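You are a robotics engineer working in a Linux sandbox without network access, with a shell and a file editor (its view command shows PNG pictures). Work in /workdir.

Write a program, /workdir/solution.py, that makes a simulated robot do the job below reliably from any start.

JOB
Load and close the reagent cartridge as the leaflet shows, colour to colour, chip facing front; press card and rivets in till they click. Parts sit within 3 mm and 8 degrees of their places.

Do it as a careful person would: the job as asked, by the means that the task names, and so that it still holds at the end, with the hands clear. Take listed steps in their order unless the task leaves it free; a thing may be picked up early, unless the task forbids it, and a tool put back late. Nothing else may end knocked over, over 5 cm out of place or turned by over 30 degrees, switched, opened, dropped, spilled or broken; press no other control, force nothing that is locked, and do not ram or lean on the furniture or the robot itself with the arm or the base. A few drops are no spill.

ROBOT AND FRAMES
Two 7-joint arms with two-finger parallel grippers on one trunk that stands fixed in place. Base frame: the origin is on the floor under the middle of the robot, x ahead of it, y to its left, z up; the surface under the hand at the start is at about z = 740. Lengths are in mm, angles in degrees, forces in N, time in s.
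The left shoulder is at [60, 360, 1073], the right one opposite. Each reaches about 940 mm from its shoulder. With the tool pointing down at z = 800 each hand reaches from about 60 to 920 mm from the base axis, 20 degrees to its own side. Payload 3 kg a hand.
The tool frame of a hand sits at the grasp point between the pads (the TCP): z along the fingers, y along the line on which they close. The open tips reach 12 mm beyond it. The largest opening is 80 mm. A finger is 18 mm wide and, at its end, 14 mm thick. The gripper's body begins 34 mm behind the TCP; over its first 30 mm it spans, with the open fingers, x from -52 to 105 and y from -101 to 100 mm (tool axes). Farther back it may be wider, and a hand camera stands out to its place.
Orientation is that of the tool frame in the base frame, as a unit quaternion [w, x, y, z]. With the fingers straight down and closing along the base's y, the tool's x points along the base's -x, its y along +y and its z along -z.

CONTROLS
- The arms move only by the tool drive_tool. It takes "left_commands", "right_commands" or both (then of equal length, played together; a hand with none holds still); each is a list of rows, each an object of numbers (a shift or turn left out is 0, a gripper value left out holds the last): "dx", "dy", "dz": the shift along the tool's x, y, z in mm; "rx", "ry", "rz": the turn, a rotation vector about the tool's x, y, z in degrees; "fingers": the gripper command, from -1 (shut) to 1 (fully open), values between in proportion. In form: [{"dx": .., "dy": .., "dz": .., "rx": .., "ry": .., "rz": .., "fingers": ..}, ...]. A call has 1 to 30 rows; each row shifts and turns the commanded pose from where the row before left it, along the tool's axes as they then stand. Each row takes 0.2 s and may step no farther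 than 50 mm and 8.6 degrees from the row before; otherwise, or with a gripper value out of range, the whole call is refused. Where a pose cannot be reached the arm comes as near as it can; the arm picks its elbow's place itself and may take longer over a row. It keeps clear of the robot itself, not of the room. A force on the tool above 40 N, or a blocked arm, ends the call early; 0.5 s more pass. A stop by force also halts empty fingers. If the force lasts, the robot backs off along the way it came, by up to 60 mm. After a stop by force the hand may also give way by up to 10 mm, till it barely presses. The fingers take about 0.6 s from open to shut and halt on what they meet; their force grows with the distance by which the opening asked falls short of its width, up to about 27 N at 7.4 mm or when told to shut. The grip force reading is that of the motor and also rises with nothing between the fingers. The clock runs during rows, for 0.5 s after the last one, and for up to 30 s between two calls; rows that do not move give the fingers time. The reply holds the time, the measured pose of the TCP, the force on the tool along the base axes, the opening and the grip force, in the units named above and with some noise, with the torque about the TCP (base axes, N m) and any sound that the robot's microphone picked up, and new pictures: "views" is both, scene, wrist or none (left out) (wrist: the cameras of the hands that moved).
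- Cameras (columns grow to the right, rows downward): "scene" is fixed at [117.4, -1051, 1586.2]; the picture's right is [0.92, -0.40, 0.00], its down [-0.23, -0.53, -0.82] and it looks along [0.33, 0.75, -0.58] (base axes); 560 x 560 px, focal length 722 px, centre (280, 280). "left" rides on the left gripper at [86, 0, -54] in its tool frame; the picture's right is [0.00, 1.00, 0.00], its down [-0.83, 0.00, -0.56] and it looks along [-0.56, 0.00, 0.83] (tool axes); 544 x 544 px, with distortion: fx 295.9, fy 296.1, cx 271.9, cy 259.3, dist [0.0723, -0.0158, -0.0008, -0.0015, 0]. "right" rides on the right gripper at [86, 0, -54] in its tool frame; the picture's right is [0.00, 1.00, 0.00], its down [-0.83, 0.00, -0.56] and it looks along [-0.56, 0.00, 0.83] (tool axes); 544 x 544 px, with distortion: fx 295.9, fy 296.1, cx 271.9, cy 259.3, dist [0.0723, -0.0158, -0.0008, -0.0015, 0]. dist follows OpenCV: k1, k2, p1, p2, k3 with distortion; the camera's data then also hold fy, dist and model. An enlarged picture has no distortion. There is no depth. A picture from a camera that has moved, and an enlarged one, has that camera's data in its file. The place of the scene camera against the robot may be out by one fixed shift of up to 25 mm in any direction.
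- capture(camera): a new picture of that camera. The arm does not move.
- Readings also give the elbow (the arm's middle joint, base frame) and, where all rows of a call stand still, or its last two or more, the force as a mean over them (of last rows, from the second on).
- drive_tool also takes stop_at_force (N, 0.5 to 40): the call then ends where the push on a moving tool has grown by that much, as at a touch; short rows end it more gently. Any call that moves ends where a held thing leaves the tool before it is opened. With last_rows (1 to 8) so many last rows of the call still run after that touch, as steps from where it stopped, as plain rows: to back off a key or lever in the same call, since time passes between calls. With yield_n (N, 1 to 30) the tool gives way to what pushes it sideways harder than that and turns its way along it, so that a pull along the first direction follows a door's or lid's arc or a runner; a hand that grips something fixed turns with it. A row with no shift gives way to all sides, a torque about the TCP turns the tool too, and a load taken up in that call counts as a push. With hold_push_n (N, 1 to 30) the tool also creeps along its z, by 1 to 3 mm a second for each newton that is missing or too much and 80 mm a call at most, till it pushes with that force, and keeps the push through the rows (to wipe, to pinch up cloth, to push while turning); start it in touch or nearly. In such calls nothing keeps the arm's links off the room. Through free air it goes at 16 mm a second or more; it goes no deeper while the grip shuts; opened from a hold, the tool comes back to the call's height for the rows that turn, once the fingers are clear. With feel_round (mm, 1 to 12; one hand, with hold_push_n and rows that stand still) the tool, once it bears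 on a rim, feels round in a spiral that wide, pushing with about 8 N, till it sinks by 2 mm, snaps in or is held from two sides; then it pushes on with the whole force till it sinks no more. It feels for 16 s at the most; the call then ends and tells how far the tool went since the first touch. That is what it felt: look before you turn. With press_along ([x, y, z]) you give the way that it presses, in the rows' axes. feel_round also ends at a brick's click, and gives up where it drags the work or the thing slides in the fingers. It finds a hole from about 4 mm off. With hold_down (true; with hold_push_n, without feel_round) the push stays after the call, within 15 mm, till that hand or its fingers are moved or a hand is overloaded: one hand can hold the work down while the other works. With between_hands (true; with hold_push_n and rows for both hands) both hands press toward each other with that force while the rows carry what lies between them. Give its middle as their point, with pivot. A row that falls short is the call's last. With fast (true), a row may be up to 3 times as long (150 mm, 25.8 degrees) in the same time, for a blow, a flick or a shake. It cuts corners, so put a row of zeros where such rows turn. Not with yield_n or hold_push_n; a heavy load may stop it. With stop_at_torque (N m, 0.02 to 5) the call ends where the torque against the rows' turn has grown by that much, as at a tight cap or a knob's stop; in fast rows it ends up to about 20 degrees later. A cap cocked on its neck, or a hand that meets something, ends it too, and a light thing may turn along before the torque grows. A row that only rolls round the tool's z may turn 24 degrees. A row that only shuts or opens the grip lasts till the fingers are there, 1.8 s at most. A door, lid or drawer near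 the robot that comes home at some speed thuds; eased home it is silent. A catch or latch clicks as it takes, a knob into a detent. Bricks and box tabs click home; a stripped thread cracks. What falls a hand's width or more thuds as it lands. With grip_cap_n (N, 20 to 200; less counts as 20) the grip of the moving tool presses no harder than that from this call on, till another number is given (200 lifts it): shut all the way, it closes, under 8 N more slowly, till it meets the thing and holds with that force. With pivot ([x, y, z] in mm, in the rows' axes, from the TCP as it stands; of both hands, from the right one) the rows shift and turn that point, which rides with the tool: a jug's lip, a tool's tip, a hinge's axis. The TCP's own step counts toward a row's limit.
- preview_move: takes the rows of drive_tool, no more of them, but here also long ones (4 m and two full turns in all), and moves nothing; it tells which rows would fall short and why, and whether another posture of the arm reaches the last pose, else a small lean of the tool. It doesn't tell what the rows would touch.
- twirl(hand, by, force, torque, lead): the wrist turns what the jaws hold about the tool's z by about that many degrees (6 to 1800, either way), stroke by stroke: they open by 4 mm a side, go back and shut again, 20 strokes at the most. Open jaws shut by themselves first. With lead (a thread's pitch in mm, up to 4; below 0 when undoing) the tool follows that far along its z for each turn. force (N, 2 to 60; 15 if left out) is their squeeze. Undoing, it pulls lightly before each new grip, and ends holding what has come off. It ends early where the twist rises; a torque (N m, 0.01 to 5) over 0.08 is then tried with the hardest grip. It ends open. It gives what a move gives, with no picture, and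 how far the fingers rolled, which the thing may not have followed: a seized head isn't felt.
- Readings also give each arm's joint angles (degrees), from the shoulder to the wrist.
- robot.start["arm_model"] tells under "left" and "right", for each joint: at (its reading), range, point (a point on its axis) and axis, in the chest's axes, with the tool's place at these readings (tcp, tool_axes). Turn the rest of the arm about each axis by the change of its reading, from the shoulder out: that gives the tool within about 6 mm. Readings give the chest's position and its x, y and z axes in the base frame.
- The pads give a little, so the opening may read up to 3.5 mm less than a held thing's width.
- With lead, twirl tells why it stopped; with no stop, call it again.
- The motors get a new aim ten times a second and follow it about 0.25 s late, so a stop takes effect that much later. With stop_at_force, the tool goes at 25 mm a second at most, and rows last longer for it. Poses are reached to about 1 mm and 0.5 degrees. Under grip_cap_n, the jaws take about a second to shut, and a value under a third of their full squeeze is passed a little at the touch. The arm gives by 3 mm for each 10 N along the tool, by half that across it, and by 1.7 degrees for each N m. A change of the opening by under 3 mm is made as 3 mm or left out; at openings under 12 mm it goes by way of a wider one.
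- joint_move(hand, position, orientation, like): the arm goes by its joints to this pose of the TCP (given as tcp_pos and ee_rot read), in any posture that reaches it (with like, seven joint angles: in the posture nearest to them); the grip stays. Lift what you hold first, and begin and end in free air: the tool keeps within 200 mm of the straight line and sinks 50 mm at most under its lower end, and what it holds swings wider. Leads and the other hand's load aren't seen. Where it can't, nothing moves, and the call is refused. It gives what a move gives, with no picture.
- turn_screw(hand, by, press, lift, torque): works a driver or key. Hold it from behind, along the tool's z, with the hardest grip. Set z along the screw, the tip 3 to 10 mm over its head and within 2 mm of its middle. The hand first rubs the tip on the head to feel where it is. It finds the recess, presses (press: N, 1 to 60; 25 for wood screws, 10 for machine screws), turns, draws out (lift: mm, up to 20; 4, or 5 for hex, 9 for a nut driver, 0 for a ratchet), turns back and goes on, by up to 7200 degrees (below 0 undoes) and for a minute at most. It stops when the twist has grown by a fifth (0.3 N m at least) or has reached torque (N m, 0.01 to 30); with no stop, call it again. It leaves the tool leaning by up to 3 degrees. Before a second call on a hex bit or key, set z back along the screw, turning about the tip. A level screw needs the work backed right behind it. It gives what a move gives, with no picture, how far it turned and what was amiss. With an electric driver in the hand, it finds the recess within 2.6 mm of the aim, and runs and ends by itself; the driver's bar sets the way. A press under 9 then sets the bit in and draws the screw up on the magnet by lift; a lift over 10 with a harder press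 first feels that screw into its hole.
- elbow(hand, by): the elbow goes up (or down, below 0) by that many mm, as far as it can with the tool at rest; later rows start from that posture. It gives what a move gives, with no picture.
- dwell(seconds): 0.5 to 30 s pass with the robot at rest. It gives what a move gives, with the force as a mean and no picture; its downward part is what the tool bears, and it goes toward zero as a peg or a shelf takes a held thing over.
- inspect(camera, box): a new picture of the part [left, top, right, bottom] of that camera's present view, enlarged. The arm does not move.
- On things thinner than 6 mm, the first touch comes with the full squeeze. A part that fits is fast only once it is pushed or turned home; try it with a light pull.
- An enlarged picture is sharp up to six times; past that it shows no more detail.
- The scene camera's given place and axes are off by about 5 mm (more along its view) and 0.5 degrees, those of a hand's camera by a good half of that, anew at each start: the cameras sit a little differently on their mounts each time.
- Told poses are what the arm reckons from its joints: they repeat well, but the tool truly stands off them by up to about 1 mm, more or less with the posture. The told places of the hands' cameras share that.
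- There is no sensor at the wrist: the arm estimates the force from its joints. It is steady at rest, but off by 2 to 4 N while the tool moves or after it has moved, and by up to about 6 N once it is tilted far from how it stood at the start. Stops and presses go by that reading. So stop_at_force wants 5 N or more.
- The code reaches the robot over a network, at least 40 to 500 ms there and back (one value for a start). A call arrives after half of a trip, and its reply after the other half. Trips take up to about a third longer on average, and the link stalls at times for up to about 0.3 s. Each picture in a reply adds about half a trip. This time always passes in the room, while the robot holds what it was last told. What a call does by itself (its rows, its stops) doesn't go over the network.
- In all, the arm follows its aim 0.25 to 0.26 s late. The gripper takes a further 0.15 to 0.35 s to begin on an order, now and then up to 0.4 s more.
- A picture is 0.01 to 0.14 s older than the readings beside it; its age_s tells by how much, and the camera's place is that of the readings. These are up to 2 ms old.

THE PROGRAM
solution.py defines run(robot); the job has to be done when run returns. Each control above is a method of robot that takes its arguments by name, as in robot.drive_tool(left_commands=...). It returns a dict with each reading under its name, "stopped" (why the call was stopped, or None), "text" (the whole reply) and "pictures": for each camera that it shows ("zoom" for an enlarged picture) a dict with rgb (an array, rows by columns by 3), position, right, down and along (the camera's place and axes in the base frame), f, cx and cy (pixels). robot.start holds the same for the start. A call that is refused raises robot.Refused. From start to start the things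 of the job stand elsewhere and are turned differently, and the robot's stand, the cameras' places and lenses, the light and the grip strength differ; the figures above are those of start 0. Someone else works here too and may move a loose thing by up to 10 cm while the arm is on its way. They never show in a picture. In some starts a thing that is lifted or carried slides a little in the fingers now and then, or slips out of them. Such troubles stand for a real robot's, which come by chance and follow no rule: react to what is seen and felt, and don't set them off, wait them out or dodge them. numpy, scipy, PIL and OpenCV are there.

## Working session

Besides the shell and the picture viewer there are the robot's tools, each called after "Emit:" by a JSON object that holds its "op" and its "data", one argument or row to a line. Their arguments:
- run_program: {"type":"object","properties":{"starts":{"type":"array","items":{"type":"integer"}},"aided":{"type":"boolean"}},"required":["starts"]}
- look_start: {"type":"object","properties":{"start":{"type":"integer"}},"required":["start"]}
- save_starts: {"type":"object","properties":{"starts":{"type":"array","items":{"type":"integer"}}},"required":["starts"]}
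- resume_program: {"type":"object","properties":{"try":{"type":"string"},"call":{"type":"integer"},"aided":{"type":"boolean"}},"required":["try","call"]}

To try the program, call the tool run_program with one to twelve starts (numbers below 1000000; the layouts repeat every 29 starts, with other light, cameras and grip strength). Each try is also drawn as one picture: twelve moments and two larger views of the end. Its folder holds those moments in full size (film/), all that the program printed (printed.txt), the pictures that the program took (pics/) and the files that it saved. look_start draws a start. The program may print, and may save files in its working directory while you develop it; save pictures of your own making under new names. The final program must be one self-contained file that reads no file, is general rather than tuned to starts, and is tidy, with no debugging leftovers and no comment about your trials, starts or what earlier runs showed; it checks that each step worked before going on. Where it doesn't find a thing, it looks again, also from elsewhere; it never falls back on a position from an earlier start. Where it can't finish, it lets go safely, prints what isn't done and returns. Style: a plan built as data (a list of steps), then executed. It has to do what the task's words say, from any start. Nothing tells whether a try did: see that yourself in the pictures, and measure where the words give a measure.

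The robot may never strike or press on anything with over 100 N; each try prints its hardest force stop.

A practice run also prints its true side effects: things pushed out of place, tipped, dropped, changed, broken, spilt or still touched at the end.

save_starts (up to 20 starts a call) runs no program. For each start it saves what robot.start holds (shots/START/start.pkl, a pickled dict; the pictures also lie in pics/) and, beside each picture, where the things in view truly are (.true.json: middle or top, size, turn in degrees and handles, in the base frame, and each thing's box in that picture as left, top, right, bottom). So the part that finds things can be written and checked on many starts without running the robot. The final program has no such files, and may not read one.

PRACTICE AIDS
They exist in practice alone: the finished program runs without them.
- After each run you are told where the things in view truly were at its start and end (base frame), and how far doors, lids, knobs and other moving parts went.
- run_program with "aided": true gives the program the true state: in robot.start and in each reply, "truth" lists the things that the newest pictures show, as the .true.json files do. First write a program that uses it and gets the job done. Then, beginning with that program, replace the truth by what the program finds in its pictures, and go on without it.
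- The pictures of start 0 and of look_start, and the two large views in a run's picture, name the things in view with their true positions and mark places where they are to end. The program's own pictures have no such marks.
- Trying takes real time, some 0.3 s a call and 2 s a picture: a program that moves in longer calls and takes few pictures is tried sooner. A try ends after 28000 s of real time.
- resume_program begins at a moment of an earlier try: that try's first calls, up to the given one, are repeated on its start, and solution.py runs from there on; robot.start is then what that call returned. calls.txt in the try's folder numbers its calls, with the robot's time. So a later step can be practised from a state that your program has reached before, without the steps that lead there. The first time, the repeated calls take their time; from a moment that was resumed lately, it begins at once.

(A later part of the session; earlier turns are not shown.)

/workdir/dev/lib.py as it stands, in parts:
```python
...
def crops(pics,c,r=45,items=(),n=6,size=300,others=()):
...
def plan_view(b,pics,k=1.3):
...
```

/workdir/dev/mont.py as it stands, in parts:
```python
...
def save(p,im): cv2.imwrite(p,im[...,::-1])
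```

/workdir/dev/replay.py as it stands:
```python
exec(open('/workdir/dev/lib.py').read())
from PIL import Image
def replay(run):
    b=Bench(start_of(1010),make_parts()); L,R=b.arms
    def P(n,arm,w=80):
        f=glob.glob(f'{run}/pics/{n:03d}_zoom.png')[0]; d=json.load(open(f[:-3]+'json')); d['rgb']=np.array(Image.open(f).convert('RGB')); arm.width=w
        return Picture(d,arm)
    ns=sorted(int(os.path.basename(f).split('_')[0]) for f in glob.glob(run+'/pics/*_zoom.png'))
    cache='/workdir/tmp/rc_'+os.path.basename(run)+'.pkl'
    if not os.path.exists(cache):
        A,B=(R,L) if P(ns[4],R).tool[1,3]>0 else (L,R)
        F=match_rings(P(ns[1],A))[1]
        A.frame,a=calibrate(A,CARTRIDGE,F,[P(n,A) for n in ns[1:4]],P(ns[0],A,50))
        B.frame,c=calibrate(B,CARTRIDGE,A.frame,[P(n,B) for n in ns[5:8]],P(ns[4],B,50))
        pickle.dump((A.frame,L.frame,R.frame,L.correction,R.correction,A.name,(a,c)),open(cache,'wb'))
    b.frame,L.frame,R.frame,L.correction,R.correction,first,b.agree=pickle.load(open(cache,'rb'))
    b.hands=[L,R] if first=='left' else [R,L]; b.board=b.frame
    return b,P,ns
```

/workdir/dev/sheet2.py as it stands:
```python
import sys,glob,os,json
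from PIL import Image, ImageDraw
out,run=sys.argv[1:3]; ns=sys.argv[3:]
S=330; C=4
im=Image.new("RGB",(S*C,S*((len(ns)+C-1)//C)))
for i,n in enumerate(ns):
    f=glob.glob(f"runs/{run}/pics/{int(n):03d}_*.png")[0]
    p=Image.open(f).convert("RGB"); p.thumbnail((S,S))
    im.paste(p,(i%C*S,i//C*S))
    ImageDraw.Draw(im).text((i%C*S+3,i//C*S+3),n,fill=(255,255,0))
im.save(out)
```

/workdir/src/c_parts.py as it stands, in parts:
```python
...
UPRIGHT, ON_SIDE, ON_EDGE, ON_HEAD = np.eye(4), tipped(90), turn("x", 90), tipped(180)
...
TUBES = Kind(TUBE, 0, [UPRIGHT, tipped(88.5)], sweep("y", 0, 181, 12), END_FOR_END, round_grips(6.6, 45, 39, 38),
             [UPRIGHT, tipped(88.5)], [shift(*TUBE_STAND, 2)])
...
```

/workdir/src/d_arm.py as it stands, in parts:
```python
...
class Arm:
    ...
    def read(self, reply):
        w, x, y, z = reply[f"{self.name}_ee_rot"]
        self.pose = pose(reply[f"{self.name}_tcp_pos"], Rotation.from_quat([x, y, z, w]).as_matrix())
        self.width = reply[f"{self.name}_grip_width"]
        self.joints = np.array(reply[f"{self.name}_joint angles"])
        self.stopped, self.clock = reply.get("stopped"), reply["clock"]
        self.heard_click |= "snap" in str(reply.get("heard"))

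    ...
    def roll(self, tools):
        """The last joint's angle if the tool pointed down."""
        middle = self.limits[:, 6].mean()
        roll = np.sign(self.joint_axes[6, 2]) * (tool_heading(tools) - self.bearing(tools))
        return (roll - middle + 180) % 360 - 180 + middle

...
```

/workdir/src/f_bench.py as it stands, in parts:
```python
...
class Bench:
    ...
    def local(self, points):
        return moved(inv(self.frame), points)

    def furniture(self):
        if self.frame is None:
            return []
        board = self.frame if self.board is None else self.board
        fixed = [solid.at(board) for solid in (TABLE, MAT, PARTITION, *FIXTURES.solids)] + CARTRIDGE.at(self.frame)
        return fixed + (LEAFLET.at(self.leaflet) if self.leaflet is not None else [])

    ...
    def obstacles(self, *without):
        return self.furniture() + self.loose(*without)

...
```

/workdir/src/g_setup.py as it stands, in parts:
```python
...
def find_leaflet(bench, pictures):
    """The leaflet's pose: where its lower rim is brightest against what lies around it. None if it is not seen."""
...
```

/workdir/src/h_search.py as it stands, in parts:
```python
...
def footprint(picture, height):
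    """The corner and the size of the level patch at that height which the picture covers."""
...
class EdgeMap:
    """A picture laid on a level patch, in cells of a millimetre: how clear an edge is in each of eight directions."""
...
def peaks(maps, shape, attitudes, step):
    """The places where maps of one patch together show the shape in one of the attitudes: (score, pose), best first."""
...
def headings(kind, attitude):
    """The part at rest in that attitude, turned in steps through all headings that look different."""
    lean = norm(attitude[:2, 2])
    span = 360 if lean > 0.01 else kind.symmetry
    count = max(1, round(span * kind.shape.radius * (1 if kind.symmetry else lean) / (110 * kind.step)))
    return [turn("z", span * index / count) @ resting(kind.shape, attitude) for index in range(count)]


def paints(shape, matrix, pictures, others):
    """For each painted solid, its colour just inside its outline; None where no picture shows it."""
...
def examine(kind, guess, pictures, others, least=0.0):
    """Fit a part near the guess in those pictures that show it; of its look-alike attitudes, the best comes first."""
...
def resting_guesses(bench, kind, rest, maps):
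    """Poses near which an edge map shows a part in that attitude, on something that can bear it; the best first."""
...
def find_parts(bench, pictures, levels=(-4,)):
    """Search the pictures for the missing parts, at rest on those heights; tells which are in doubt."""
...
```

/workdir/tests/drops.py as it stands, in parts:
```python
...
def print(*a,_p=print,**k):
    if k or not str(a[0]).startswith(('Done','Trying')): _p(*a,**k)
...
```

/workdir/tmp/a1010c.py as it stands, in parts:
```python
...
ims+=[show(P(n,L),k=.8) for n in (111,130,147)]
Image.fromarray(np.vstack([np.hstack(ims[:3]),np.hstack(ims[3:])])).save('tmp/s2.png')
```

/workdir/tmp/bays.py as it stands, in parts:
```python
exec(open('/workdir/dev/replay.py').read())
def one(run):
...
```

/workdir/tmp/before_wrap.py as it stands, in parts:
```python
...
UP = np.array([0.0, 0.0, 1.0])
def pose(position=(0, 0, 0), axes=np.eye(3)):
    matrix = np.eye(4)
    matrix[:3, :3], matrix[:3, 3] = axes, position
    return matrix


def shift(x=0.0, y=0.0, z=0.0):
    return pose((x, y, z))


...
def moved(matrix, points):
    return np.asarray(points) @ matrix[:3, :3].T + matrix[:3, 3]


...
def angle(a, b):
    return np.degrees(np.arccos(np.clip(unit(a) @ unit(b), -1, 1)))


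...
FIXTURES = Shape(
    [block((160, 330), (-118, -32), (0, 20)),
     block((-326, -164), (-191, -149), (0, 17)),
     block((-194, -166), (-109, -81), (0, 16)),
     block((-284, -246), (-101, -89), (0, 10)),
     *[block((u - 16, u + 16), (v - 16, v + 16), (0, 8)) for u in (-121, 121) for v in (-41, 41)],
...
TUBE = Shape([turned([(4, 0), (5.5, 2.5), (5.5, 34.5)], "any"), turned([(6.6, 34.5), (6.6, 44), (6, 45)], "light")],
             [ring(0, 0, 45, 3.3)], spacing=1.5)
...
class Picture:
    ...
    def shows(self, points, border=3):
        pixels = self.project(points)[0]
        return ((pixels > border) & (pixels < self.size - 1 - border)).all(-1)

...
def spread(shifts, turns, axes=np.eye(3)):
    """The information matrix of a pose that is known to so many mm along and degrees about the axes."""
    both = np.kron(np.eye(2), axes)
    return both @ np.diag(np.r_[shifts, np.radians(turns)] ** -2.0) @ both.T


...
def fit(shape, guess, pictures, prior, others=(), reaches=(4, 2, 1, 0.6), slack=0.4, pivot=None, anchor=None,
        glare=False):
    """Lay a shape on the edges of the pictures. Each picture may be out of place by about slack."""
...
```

View /workdir/tmp/s.png

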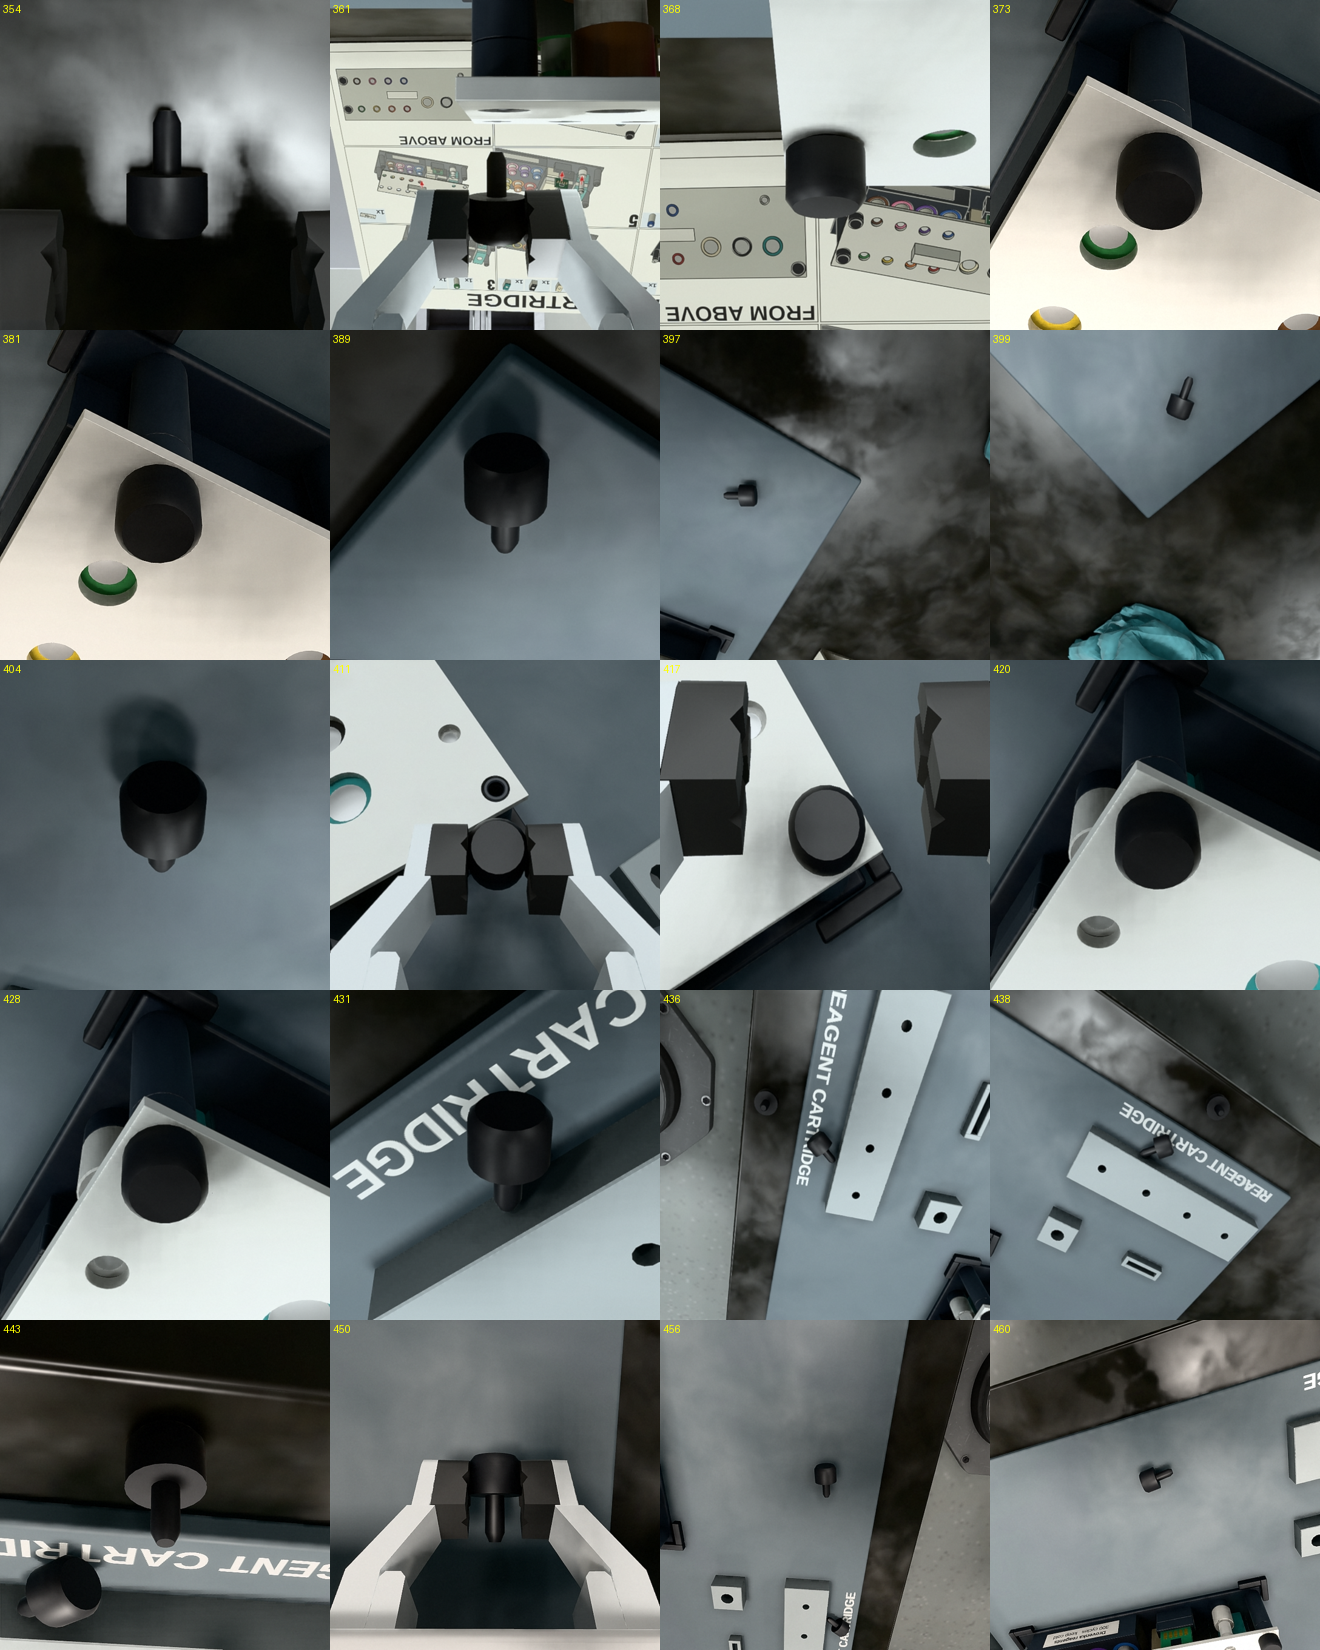

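```bash
cd /workdir && python3 dev/sheet2.py tmp/s.png 032_start1004 $(ls runs/032_start1004/pics | grep png | sort -n | awk -F_ '$1>280 && $1<372 {printf "%s ",$1}')
```

```text
(no output)
```

View /workdir/tmp/s.png

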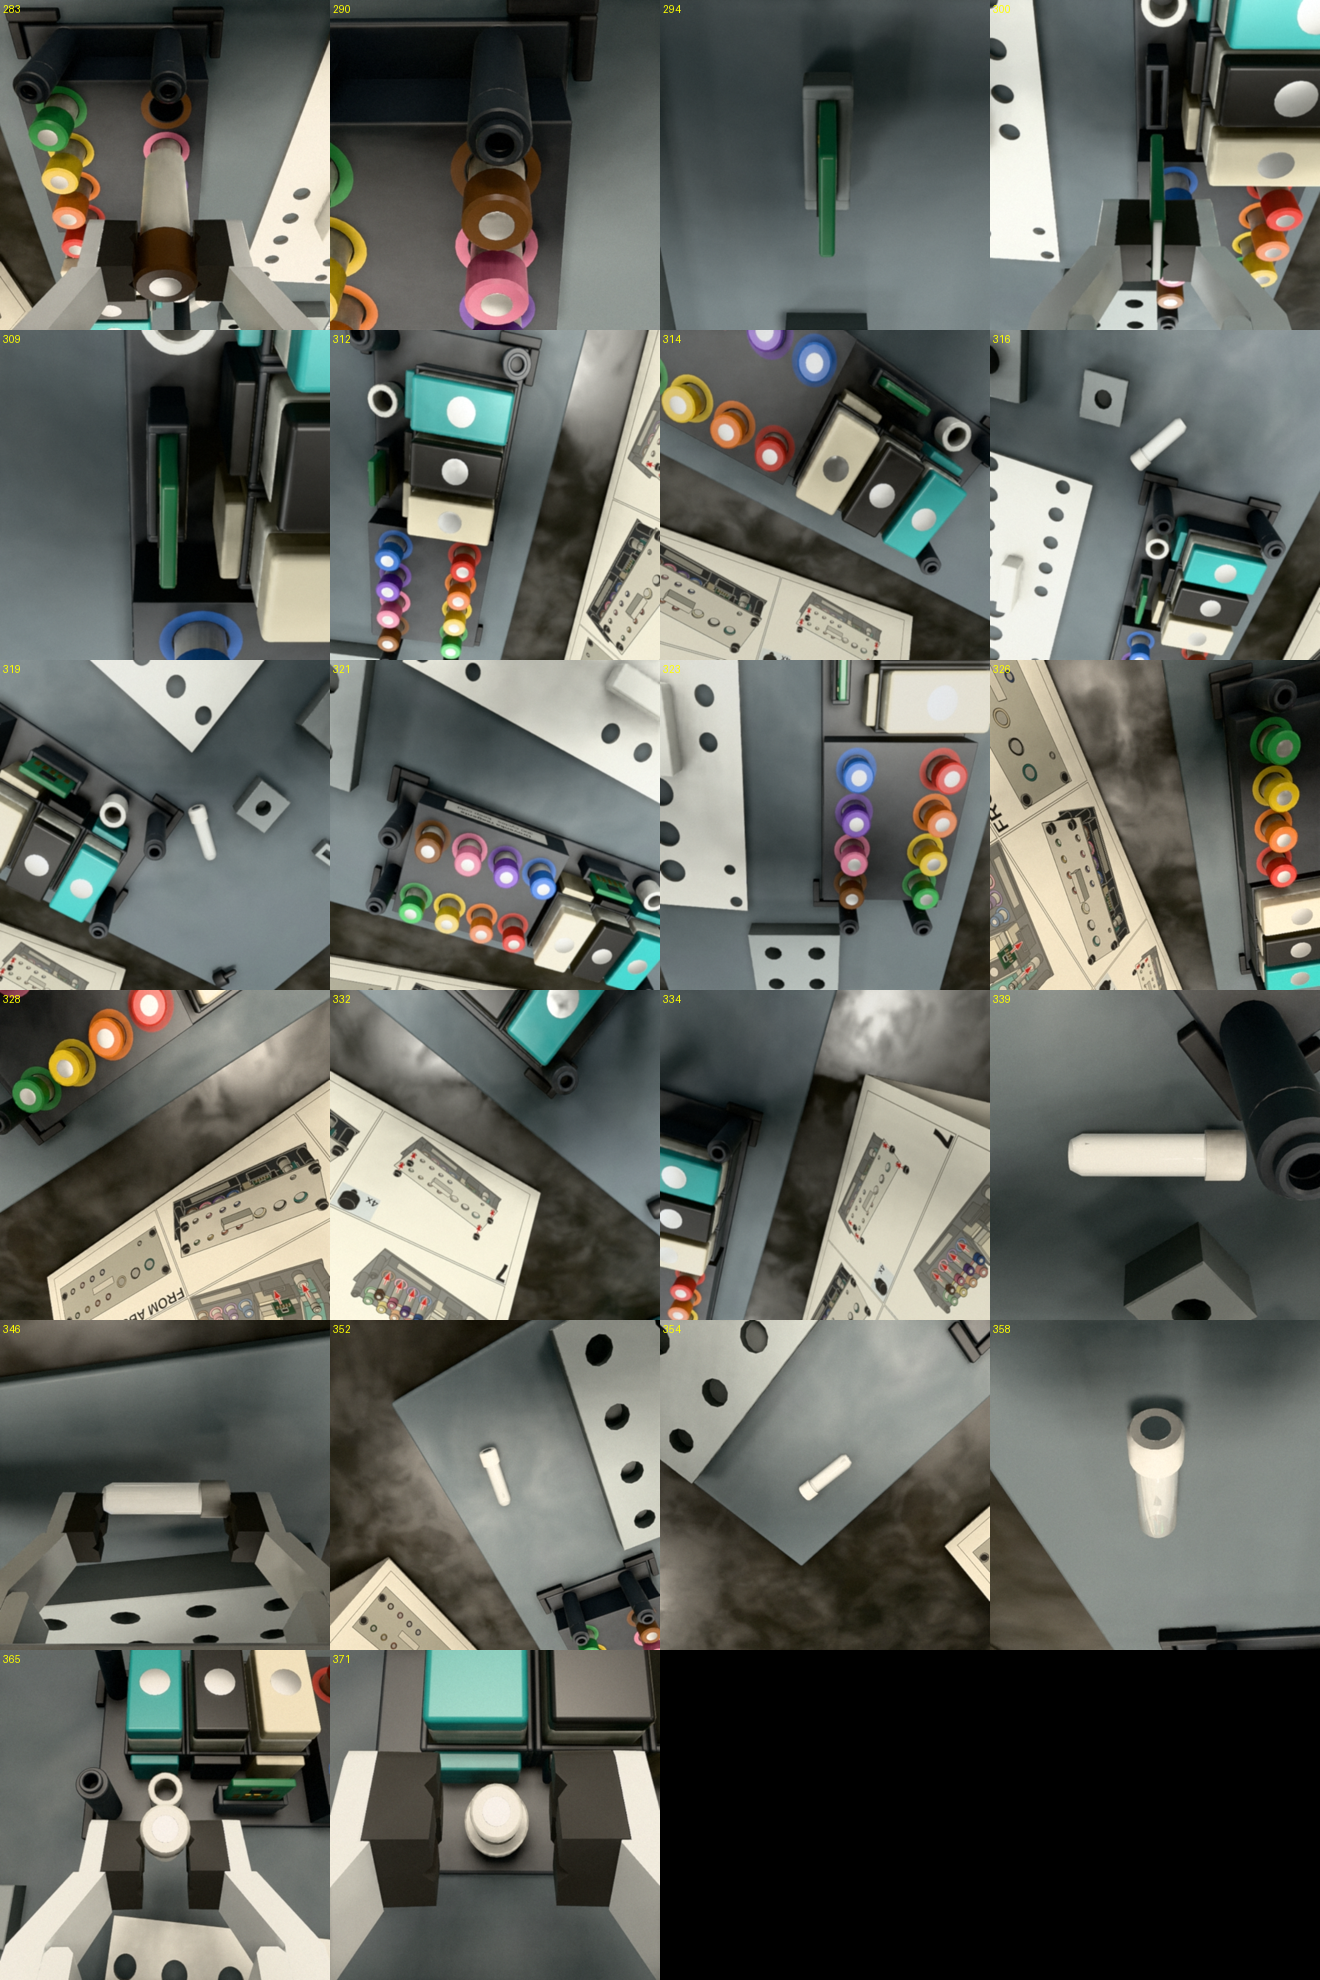

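```bash
cd /workdir && cat src/h_search.py; sed -n 1,14p src/i_watch.py
```

```text
# ---------------------------------------------------------------- finding the parts

def doubled_slopes(tones):
    """The slopes of a colour picture as complex numbers, squared so that rising and falling edges are alike."""
    across, down = (cv2.Sobel(tones, cv2.CV_32F, *order, scale=1 / 8) for order in ((1, 0), (0, 1)))
    return ((across + 1j * down) ** 2).sum(2)


@cache
def sketch(shape, *sight):
    """A sparse outline of the shape as it looks from about that direction."""
    return shape.outline(np.eye(4), shape.centre + 260 * unit(np.array(sight)), 1.8 * shape.spacing)[:2]


def footprint(picture, height):
    """The corner and the size of the level patch at that height which the picture covers."""
    rays = np.c_[(np.array([[0, 0], [0, 1], [1, 0], [1, 1]]) * picture.size - picture.middle) / picture.f, np.ones(4)]
    rays = rays @ picture.camera[:3, :3].T
    rays[:, 2] = np.minimum(rays[:, 2], -0.55 * norm(rays, axis=1))
    level = turn("z", heading(picture.camera[:3, 0]))
    corners = moved(inv(level), picture.eye + rays * (height - picture.eye[2]) / rays[:, 2:])
    return level @ pose(corners.min(0)), np.ptp(corners, axis=0)[:2].astype(int)


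class EdgeMap:
    """A picture laid on a level patch, in cells of a millimetre: how clear an edge is in each of eight directions."""

    def __init__(self, picture, plane, size):
        self.picture, self.plane, self.size = picture, plane, size
        self.eye = moved(inv(plane), picture.eye)
        x, y = (np.arange(2 * side) / 2 - 0.25 for side in self.size)
        points = moved(self.plane, np.stack(np.meshgrid(x, y, [0.0]), -1)[:, :, 0])
        tones = sample(picture.tones, picture.project(points)[0])
        fine, soft = (doubled_slopes(cv2.GaussianBlur(tones, (0, 0), blur)) for blur in (0.6, 2.5))
        sharp = np.maximum(abs(fine) ** 0.5 - abs(soft) ** 0.5, 0)
        strength = sharp ** 2 / (sharp ** 2 + (0.6 + picture.grain) ** 2)
        self.shown = picture.shows(points)[::2, ::2]
        layers = []
        for direction in np.arange(8) * np.pi / 4:
            layer = (strength * ((1 + np.cos(np.angle(fine) - direction)) / 2) ** 6).astype("f4")
            layer = cv2.blur(cv2.dilate(layer, np.ones((5, 5))), (3, 3))[::2, ::2]
            layers.append(np.pad(np.where(self.shown, layer, 0.25), 1, constant_values=0.25))
        self.layers = (255 * np.array(layers)).astype("u1")

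    def scores(self, layers, shape, attitude, xs, ys):
        """How well the shape's outline meets edges with the shape at each place of a small grid."""
        middle = np.array([xs.mean(), ys.mean(), 0])
        eye = self.eye
        sight = np.rint(7 * unit(eye - middle - moved(attitude, shape.centre)) @ attitude[:3, :3])
        points, normals = sketch(shape, *sight.tolist())
        points, normals = moved(attitude, points) + middle, normals @ attitude[:3, :3].T
        stretch = (eye[2] / (eye[2] - points[:, 2]))[:, None]
        columns, rows = (
            np.rint(eye[axis] + (points[:, [axis]] + places - middle[axis] - eye[axis]) * stretch + 1).astype("i4")
            .clip(0, self.size[axis] + 1) for axis, places in enumerate((xs, ys)))
        layer = np.rint(heading(normals.T) / 22.5).astype("i4") % 8
        rows = (layer[:, None] * layers.shape[1] + rows) * layers.shape[2]
        return layers.ravel().take(rows[:, :, None] + columns[:, None]).sum(0, dtype="i4") / (255 * len(points))


def peaks(maps, shape, attitudes, step):
    """The places where maps of one patch together show the shape in one of the attitudes: (score, pose), best first."""
    layers = [np.array([cv2.dilate(layer, np.ones((step - 1, step - 1))) for layer in edges.layers]) for edges in maps]
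    xs, ys = (np.arange(0, side, step) for side in maps[0].size)
    best, which = np.zeros((len(ys), len(xs)), "f4"), np.zeros((len(ys), len(xs)), int)
    for top, left in itertools.product(range(0, len(ys), 40), range(0, len(xs), 40)):
        tile = rows, columns = slice(top, top + 40), slice(left, left + 40)
        if any(edges.shown[::step, ::step][tile].any() for edges in maps):
            scores = sum(np.array([edges.scores(own, shape, attitude, xs[columns], ys[rows])
                                   for attitude in attitudes], "f4")
                         for edges, own in zip(maps, layers)) / len(maps)
            best[tile], which[tile] = scores.max(0), scores.argmax(0)
    places = np.argwhere((best >= cv2.dilate(best, np.ones((7, 7)))) & (best > 0.36))
    return best_first((float(best[row, column]),
                       maps[0].plane @ shift(xs[column], ys[row]) @ attitudes[which[row, column]])
                      for row, column in places)


def best_first(scored):
    return sorted(scored, key=lambda pair: -pair[0])


def resting(shape, attitude):
    """The pose of the shape in that attitude, on the plane z = 0 and with its middle over the origin."""
    middle = moved(attitude, shape.centre)
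    return shift(-middle[0], -middle[1], -moved(attitude, shape.corners)[:, 2].min()) @ attitude


def headings(kind, attitude):
    """The part at rest in that attitude, turned in steps through all headings that look different."""
    lean = norm(attitude[:2, 2])
    span = 360 if lean > 0.01 else kind.symmetry
    count = max(1, round(span * kind.shape.radius * (1 if kind.symmetry else lean) / (110 * kind.step)))
    return [turn("z", span * index / count) @ resting(kind.shape, attitude) for index in range(count)]


def paints(shape, matrix, pictures, others):
    """For each painted solid, its colour just inside its outline; None where no picture shows it."""
    seen = [[] for _ in shape.solids]
    for picture in pictures:
        points, normals, owners = picture.outline(shape, matrix, others)
        for index, colours in enumerate(seen):
            inner = (points - 1.8 * normals)[owners == index]
            if len(inner) > 3:
                colours.extend(sample(picture.rgb, picture.project(inner)[0][None])[0])
    return [np.median(colours, axis=0) if colours else None for colours in seen]


def painted_right(shape, colours):
    tests = {"light": lambda colour: colour.mean() > 55 and norm(chroma(colour)) < 0.65,
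             "dark": lambda colour: colour.mean() < 105 and np.ptp(colour) < 28,
             "green": lambda colour: 10 < colour[1] - colour[0] < 4 * (colour[1] - colour[2] - 2),
             "vivid": lambda colour: norm(chroma(colour)) > 0.6}
    return all(tests[solid.paint](colour) for solid, colour in zip(shape.solids, colours)
               if solid.paint in tests and colour is not None)


def vial_tint(matrix, pictures, others):
    """The cap's colour as a share of that of the white body beside it, which has the same light; None if unseen."""
    sides, shares = circle(24), []
    cap, body = moved(matrix, 9 * sides + 48 * UP), moved(matrix, 8 * sides + 35 * UP)
    for picture in pictures:
        seen = (sides @ matrix[:3, :3].T * unit(picture.eye - cap)).sum(1) > 0.3
        seen &= picture.sees(cap, others) & picture.sees(body, others)
        above, below = (sample(picture.rgb, picture.project(points)[0][None])[0] + 15.0 for points in (cap, body))
        shares.extend((above / below)[seen])
    return np.median(shares, axis=0) if len(shares) > 3 else None


def chip_evidence(matrix, pictures, others):
    """What speaks for the card's being this way round: it is less green where its chip and its pads should show."""
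    marked, plain, total = moved(matrix, CHIP_AND_PADS), moved(matrix, [(-10, -2, 27), (10, -2, 27)]), 0.0
    for picture in pictures:
        seen = picture.sees(marked, others) & (unit(marked - picture.eye) @ matrix[:3, 1] > 0.25)
        there, beside = (sample(picture.greens, picture.project(points)[0][None])[0] for points in (marked, plain))
        total += 2 * np.clip(2.5 - 4 * there / max(beside.max(), 4), -1, 1)[seen].sum()
    return total


def colour_gap(part, colour, tint):
    """How unlike a cap is to that of the part, in units of what light and camera do to it. The tint tells more."""
    if colour is None:
        return np.inf
    a, b = (np.log(np.add(rgb, 15)) for rgb in (colour, CAP_COLOURS[part.colour]))
    plain = norm([(a[0] - a[1] - b[0] + b[1]) / 0.1, (a[2] - a[1] - b[2] + b[1]) / 0.2, (a.max() - b.max()) / 0.25])
    return plain if tint is None else min(plain + 2.5, norm(tint - CAP_TINTS[part.colour]) / 0.05)


def overlap(shape, matrix, solids):
    """The share of the shape that lies well inside any of the solids."""
    core = (shape.skin[::3] - shape.centre) * np.clip(1 - 4 / np.ptp(shape.corners, axis=0), 0, 0.7)
    points = moved(matrix, shape.centre + core)
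    inside = np.zeros(len(points), bool)
    for solid in solids:
        if norm(solid.centre - points[0]) < solid.radius + 2 * shape.radius:
            normals, offsets = solid.faces
            inside |= (points @ normals.T - offsets).max(1) < 0
    return inside.mean()


def examine(kind, guess, pictures, others, least=0.0):
    """Fit a part near the guess in those pictures that show it; of its look-alike attitudes, the best comes first."""
    shape = kind.shape
    pictures = [picture for picture in pictures if picture.shows(moved(guess, shape.centre), -shape.radius)]
    first = fit(shape, guess, pictures, spread([5, 5, 4], [4, 4, 8]), others, (3 + kind.step, 3, 1.5, 0.8), slack=0.6)
    if first.quality < least:
        return [first]
    middle = pose(shape.centre)
    fits = [fit(shape, first.pose @ middle @ change @ inv(middle), pictures, spread([3] * 3, [4] * 3), others,
                (3, 1.5, 0.8), slack=0.6) for change in kind.lookalikes]
    if kind is CARDS:
        for result in fits:
            result.evidence += chip_evidence(result.pose, pictures, others)
    return sorted(fits, key=lambda result: -result.evidence)


def holed_guesses(bench, missing):
    """The poses in which the parts may stand in a rack, or part way in their seats."""
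    return ([bench.board @ holder for holder in missing[0].kind.holders]
            + [raised(bench.frame @ part.seat, height)
               for part in missing if part.trace is not None for height in (0, 6, 14, 28)])


def resting_guesses(bench, kind, rest, maps):
    """Poses near which an edge map shows a part in that attitude, on something that can bear it; the best first."""
    shape, solids = kind.shape, bench.obstacles()
    attitudes, found = headings(kind, rest), []
    for edges in maps:
        eye, level = edges.picture.eye, edges.plane[2, 3]
        for score, guess in peaks([edges], shape, attitudes, kind.step)[:20]:
            middle = moved(guess, shape.centre)
            step = bench.floor(middle, solids) - level
            if abs(step) < 10 and painted_right(shape, paints(shape, guess, [edges.picture], [])):
                found.append((score, pose((eye - middle) * step / (eye[2] - middle[2])) @ guess))
    return [guess for _, guess in best_first(found) if overlap(shape, guess, solids) <= 0.3]


def leaning_guesses(bench, part, pictures):
    """Poses about where the part was lost, at any height and lean, on which the pictures agree; the best first."""
    kind, shape, solids = part.kind, part.shape, bench.obstacles()
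    side = 120 * kind.step if kind is not COVERS else 480
    corner = moved(part.trace, shape.centre)[:2] - side / 2
    maps = [EdgeMap(picture, shift(*corner, bench.frame[2, 3] + WELL_TOP), (side, side)) for picture in pictures]
    attitudes = np.array([attitude for lean in kind.leans for attitude in headings(kind, lean)])
    found = [peak for height in range(-6, 67, 3 * kind.step)
             for peak in peaks(maps, shape, raised(attitudes, height - WELL_TOP), kind.step)[:25]]
    return (guess for _, guess in best_first(found) if painted_right(shape, paints(shape, guess, pictures, solids)))


def distinct(shape, sightings):
    """Of sightings that overlap, only the best."""
    chosen = []
    for fits, colours in sorted(sightings, key=lambda sighting: -sighting[0][0].quality):
        if overlap(shape, fits[0].pose, [solid for other, _ in chosen for solid in shape.at(other[0].pose)]) < 0.2:
            chosen.append((fits, colours))
    return chosen


def sight(bench, missing, pictures, batches):
    """Try batches of guesses till enough things look like the missing parts: for each, its fits and its colours."""
    kind, furniture, loose, sightings = missing[0].kind, bench.furniture(), bench.loose(), []
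    shape = kind.shape
    for batch in batches:
        tried = []
        for guess in batch:
            others = loose + [solid for fits, _ in sightings if fits[0].quality > 0.66
                              for solid in shape.at(fits[0].pose)]
            if (overlap(shape, guess, others) > 0.3
                    or any(np.all(np.less(gap(guess, other), (4, 20))) for other in tried)):
                continue
            tried.append(guess)
            fits = examine(kind, guess, pictures, furniture + others, least=0.35)
            best = fits[0]
            if best.quality > 0.5 and best.shown.sum() > 0.6 and (best.shown > 0.15).sum() > 1:
                colours = paints(shape, best.pose, pictures, furniture + others)
                if painted_right(shape, colours) and overlap(shape, best.pose, loose) < 0.2:
                    sightings = distinct(shape, sightings + [(fits, colours)])
            if len(tried) >= 10 + 5 * len(missing):
                break
        if sum(fits[0].quality > 0.66 for fits, _ in sightings) >= len(missing):
            break
    return sightings


def identify(bench, missing, pictures, batches):
    """Give the missing parts, all of one kind, the poses of what is sighted; tells which of them are in doubt."""
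    sightings = sight(bench, missing, pictures, batches)
    costs, doubtful = np.zeros((len(missing), len(sightings))), []
    for column, (fits, colours) in enumerate(sightings):
        tint = vial_tint(fits[0].pose, pictures, bench.obstacles()) if missing[0].kind is VIALS else None
        for row, part in enumerate(missing):
            mismatch = colour_gap(part, colours[1], tint) if part.colour else 0
            if mismatch < 7 and fits[0].quality - 0.03 * mismatch > 0.5:
                costs[row, column] = mismatch ** 2 / 4 - 30 * fits[0].quality
    for row, column in zip(*linear_sum_assignment(costs)):
        if costs[row, column] < 0:
            best, *rivals = sightings[column][0]
            missing[row].pose = best.pose
            if best.quality < 0.6 or rivals and best.evidence - rivals[0].evidence < 25:
                doubtful.append(missing[row])
    return doubtful


def find_parts(bench, pictures, levels=(-4,)):
    """Search the pictures for the missing parts, at rest on those heights; tells which are in doubt."""
    maps = [EdgeMap(picture, *footprint(picture, bench.frame[2, 3] + level))
            for picture in pictures for level in levels]
    doubtful = []
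    for kind in KINDS:
        missing = [part for part in bench.parts if part.kind is kind and part.pose is None]
        if missing:
            batches = (resting_guesses(bench, kind, rest, maps) for rest in kind.rests)
            doubtful += identify(bench, missing, pictures, itertools.chain([holed_guesses(bench, missing)], batches))
    return doubtful


# ---------------------------------------------------------------- keeping track of the parts

SURVEY = np.array([(u, -170) for u in range(-420, 381, 160)] + [(u, 35) for u in range(380, -421, -160)])
AROUND = np.array([(-90, -90), (90, -90), (90, 90), (-90, 90)])
LEVELS = (-4, 18, 35, 62)


def scan(bench, places, rolls=(-55, 55), radius=125, distance=270, **more):
    """Pictures of each place (base axes) from different sides."""
    pictures = []
    for index, place in enumerate(places):
        for roll in rolls[::(-1) ** index]:
```

```bash
cd /workdir && cat >> dev/replay.py <<'EOF'
def survey_pics(b,P,ns):
    "the 24 survey pictures; the arm is told by the roll"
    out=[]
    for n in ns[8:32]:
        a=min(b.arms,key=lambda a:min(abs(abs(a.roll(P(n,a).tool))-55-k)+abs(k)/10 for k in (0,20,-20)))
        out.append(P(n,a))
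    return out
EOF
cat > tmp/a1004.py <<'EOF'
exec(open('/workdir/dev/replay.py').read())
b,P,ns=replay('runs/032_start1004'); pics=survey_pics(b,P,ns); print([p.arm.name[0] for p in pics])
b.board=fit(FIXTURES,b.frame,pics,spread([2,2,.1],[.02,.02,.6]),pivot=np.zeros(3)).pose
b.leaflet=find_leaflet(b,pics)
_s=sight
def sight(bench,missing,pictures,batches):
    if missing[0].kind is TUBES:
        batches=list(batches)
        for g in batches: print('batch',[b.local(moved(x,TUBE.centre)).round() for x in g[:8]],len(g))
    r=_s(bench,missing,pictures,batches)
    if missing[0].kind is TUBES:
        for x in r: print('tube',b.local(moved(x.pose,TUBE.centre)),angle(x.pose[:3,2],UP),x.quality,x.evidence,x.shown,x.found,paints(TUBE,x.pose,[p for p in pictures if p.shows(x.pose[:3,3])],b.obstacles()))
    return r
print([p.name for p in find_parts(b,pics)])
Image.fromarray(plan_view(b,pics)).save('tmp/s.png')
t=b.parts[12]; Image.fromarray(np.hstack(crops(pics,t.middle,items=[(TUBE,t.pose)],n=4,others=b.obstacles(t)))).save('tmp/s2.png')
EOF
OMP_NUM_THREADS=1 OPENBLAS_NUM_THREADS=1 python3 tmp/a1004.py
```

```text
['l', 'l', 'l', 'l', 'l', 'l', 'l', 'l', 'l', 'l', 'r', 'r', 'r', 'r', 'r', 'r', 'r', 'r', 'l', 'l', 'l', 'l', 'l', 'l']
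batch [array([-180.,  -95.,   25.])] 1
batch [array([-290., -215.,   23.]), array([-315., -219.,   23.]), array([-314., -214.,   23.]), array([ -33., -176.,   28.]), array([-237., -214.,   23.]), array([-265., -219.,   23.]), array([-218., -214.,   23.]), array([-252., -214.,   23.])] 84
batch [array([-207., -214.,    6.]), array([-216., -213.,    6.]), array([-293., -214.,    6.]), array([-198., -218.,    6.]), array([-230., -216.,    6.]), array([-295., -214.,    6.]), array([-233., -214.,    6.]), array([-208., -217.,    6.])] 140
['front right rivet']Traceback (most recent call last):
  File "/workdir/tmp/a1004.py", line 16, in <module>
    t=b.parts[12]; Image.fromarray(np.hstack(crops(pics,t.middle,items=[(TUBE,t.pose)],n=4,others=b.obstacles(t)))).save('tmp/s2.png')
                                                        ^^^^^^^^
  File "/workdir/src/c_parts.py", line 139, in middle
    return moved(self.pose, self.shape.centre)
  File "/workdir/src/a_base.py", line 45, in moved
    return np.asarray(points) @ matrix[:3, :3].T + matrix[:3, 3]
                                ~~~~~~^^^^^^^^
TypeError: 'NoneType' object is not subscriptable
```

View /workdir/tmp/s.png

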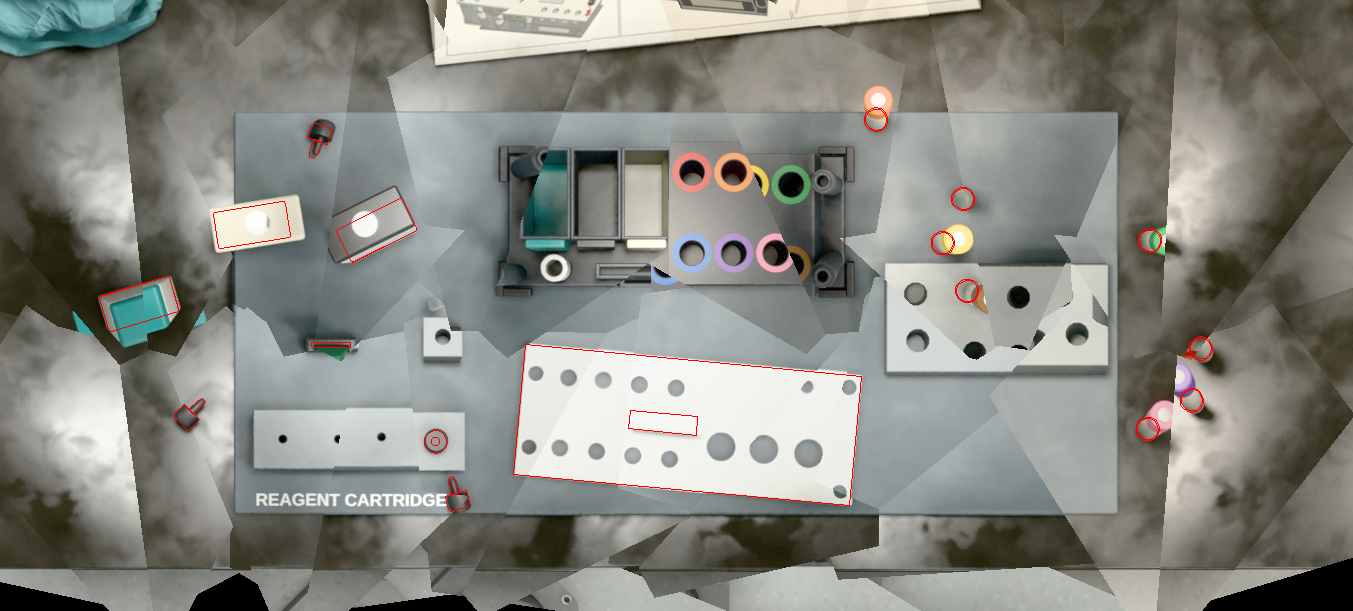

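View /workdir/tmp/s2.png

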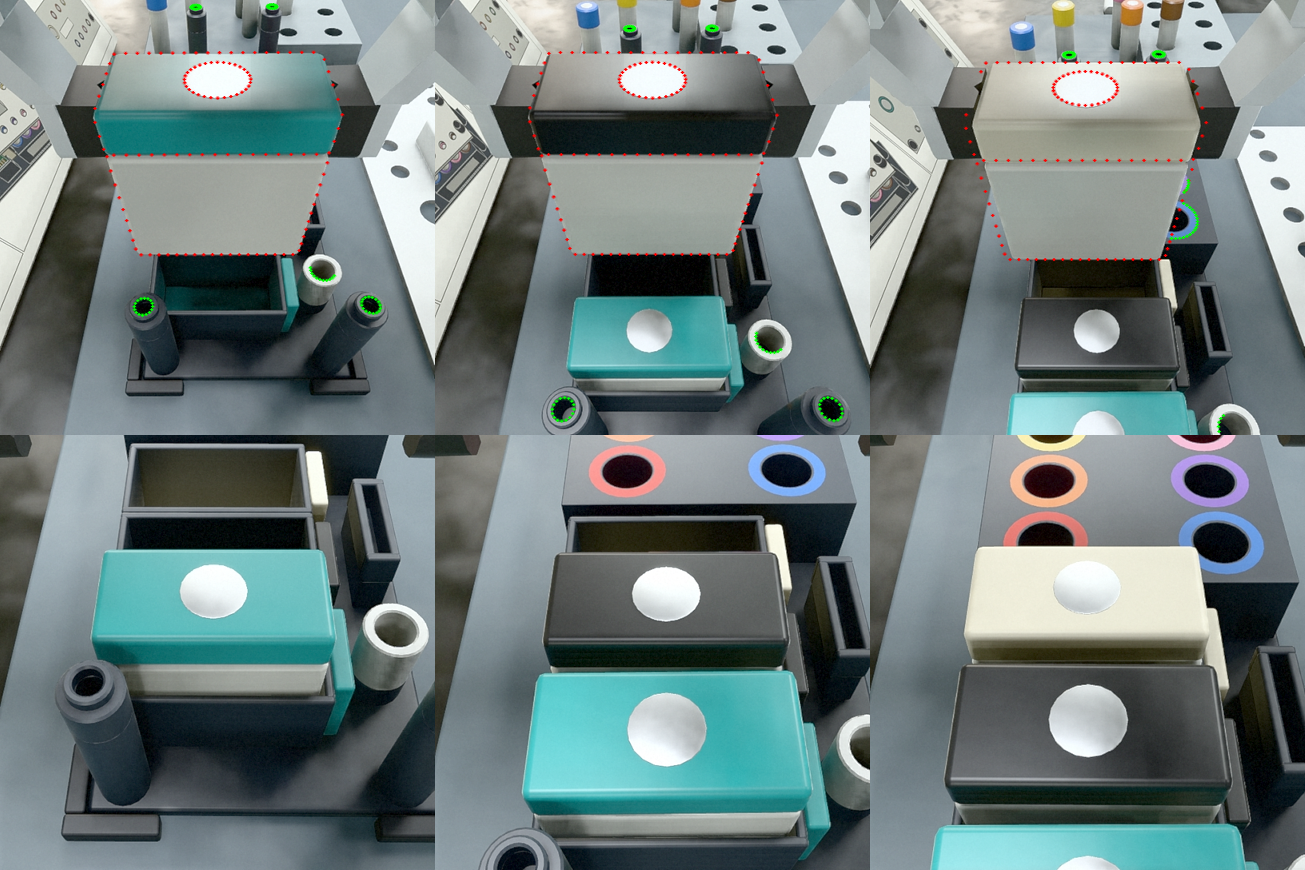

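```bash
cd /workdir && cat > tmp/a1004b.py <<'EOF'
exec(open('/workdir/dev/replay.py').read())
b,P,ns=replay('runs/032_start1004'); pics=survey_pics(b,P,ns)
b.board=fit(FIXTURES,b.frame,pics,spread([2,2,.1],[.02,.02,.6]),pivot=np.zeros(3)).pose
best=max((examine(TUBES,b.frame@shift(u,v,0),pics,b.furniture())[0] for u in (-190,-184,-178) for v in (-72,-66,-60,-54)),key=lambda r:r.quality)
print(b.local(best.pose[:3,3]),angle(best.pose[:3,2],UP),best.quality,best.shown,best.found)
c=moved(best.pose,TUBE.centre)
Image.fromarray(np.vstack([np.hstack(crops(pics,c,n=5,size=260)),np.hstack(crops(pics,c,items=[(TUBE,best.pose)],n=5,size=260))])).save('tmp/s2.png')
for i,p in enumerate(pics):
    if p.shows(c):
        e=EdgeMap(p,*footprint(p,b.frame[2,3]-4)); pk=peaks([e],TUBE,headings(TUBES,UPRIGHT),2)
        print(i,'grain',p.grain,[(k,round(s,2),paints(TUBE,g,[p],[])) for k,(s,g) in enumerate(pk) if norm(moved(g,TUBE.centre)-c)<8],'top',[round(s,2) for s,g in pk[:20:4]])
maps=[EdgeMap(p,*footprint(p,b.frame[2,3]-4)) for p in pics]
G=resting_guesses(b,TUBES,UPRIGHT,maps); print([k for k,g in enumerate(G) if norm(moved(g,TUBE.centre)-c)<8],len(G))
print([tuple(b.local(g[:3,3])[:2].round().astype(int).tolist()) for g in G])
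print(ns[30:45])
EOF
OMP_NUM_THREADS=1 OPENBLAS_NUM_THREADS=1 python3 tmp/a1004b.py;  python3 dev/sheet2.py tmp/s.png 032_start1004 $(ls runs/032_start1004/pics | grep png | sort -n | awk -F_ '$1>92 && $1<160 {printf "%s ",$1}')
```

```text
[-187.24  -62.89    0.51] 0.1882222816110645 0.6282207747999956 [0.49 1.   1.   0.   0.69] [0.61 0.63 0.67 0.   0.67]
2 grain 1.0501086711883545 [(10, 0.44, [array([149. , 155.5, 151. ]), array([193., 196., 187.])])] top [0.65, 0.61, 0.58, 0.38]
3 grain 1.0037126541137695 [(8, 0.54, [array([135., 142., 138.]), array([242., 241., 234.])])] top [0.72, 0.63, 0.54, 0.37, 0.36]
5 grain 0.8595871925354004 [(0, 0.58, [array([143., 149., 145.]), array([229., 231., 226.])])] top [0.58, 0.5, 0.45, 0.39, 0.38]
20 grain 0.9997706413269043 [(1, 0.5, [array([121.5, 129.5, 127. ]), array([172., 175., 165.])])] top [0.51, 0.49, 0.48, 0.43, 0.42]
[18, 25, 35, 58] 115
[(-290, -215), (-315, -219), (-314, -214), (-33, -176), (-237, -214), (-265, -219), (-218, -214), (-252, -214), (-182, -211), (-288, -219), (-208, -214), (-281, -220), (-214, -219), (-183, -220), (-292, -220), (-337, -218), (-188, -214), (-267, -214), (-188, -62), (-240, -217), (-200, -220), (-228, -216), (132, -129), (-187, -222), (-10, -179), (-186, -62), (-172, -221), (373, -167), (-29, -131), (73, 178), (395, -133), (-36, -23), (-83, 153), (-83, 148), (-190, -212), (-187, -62), (-115, -16), (69, 163), (-31, 182), (-43, 174), (77, 189), (-64, -27), (404, -148), (359, -156), (-170, -200), (89, 185), (-4, -132), (-103, -23), (-183, 128), (228, 171), (-40, -48), (217, 171), (10, 190), (-62, -189), (0, 156), (-113, -28), (-97, -48), (-315, -221), (-187, -64), (-76, 162), (-74, 160), (140, -218), (58, 163), (-111, -29), (-409, -66), (-382, -153), (366, -16), (-42, 188), (-74, 138), (1, 156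), (375, -19), (-107, 150), (-388, -67), (-375, -152), (-35, -180), (84, -175), (-36, -23), (375, -138), (-172, -216), (-39, 216), (227, 173), (121, -214), (22, -259), (367, -137), (239, 248), (127, -197), (27, -170), (97, -189), (-252, -215), (-28, 161), (-38, -193), (-418, -67), (-334, -174), (238, 238), (-36, 160), (-6, -184), (102, -62), (-234, -5), (-44, -27), (-3, 189), (-14, -194), (-259, -269), (-19, -34), (192, -236), (213, 202), (-334, -161), (410, -114), (223, -2), (-189, -82), (373, -158), (-102, -130), (386, -101), (2, -172), (232, 205), (-359, -272)]
[92, 95, 98, 100, 102, 105, 108, 115, 122, 125, 132, 139, 142, 149, 156]
```

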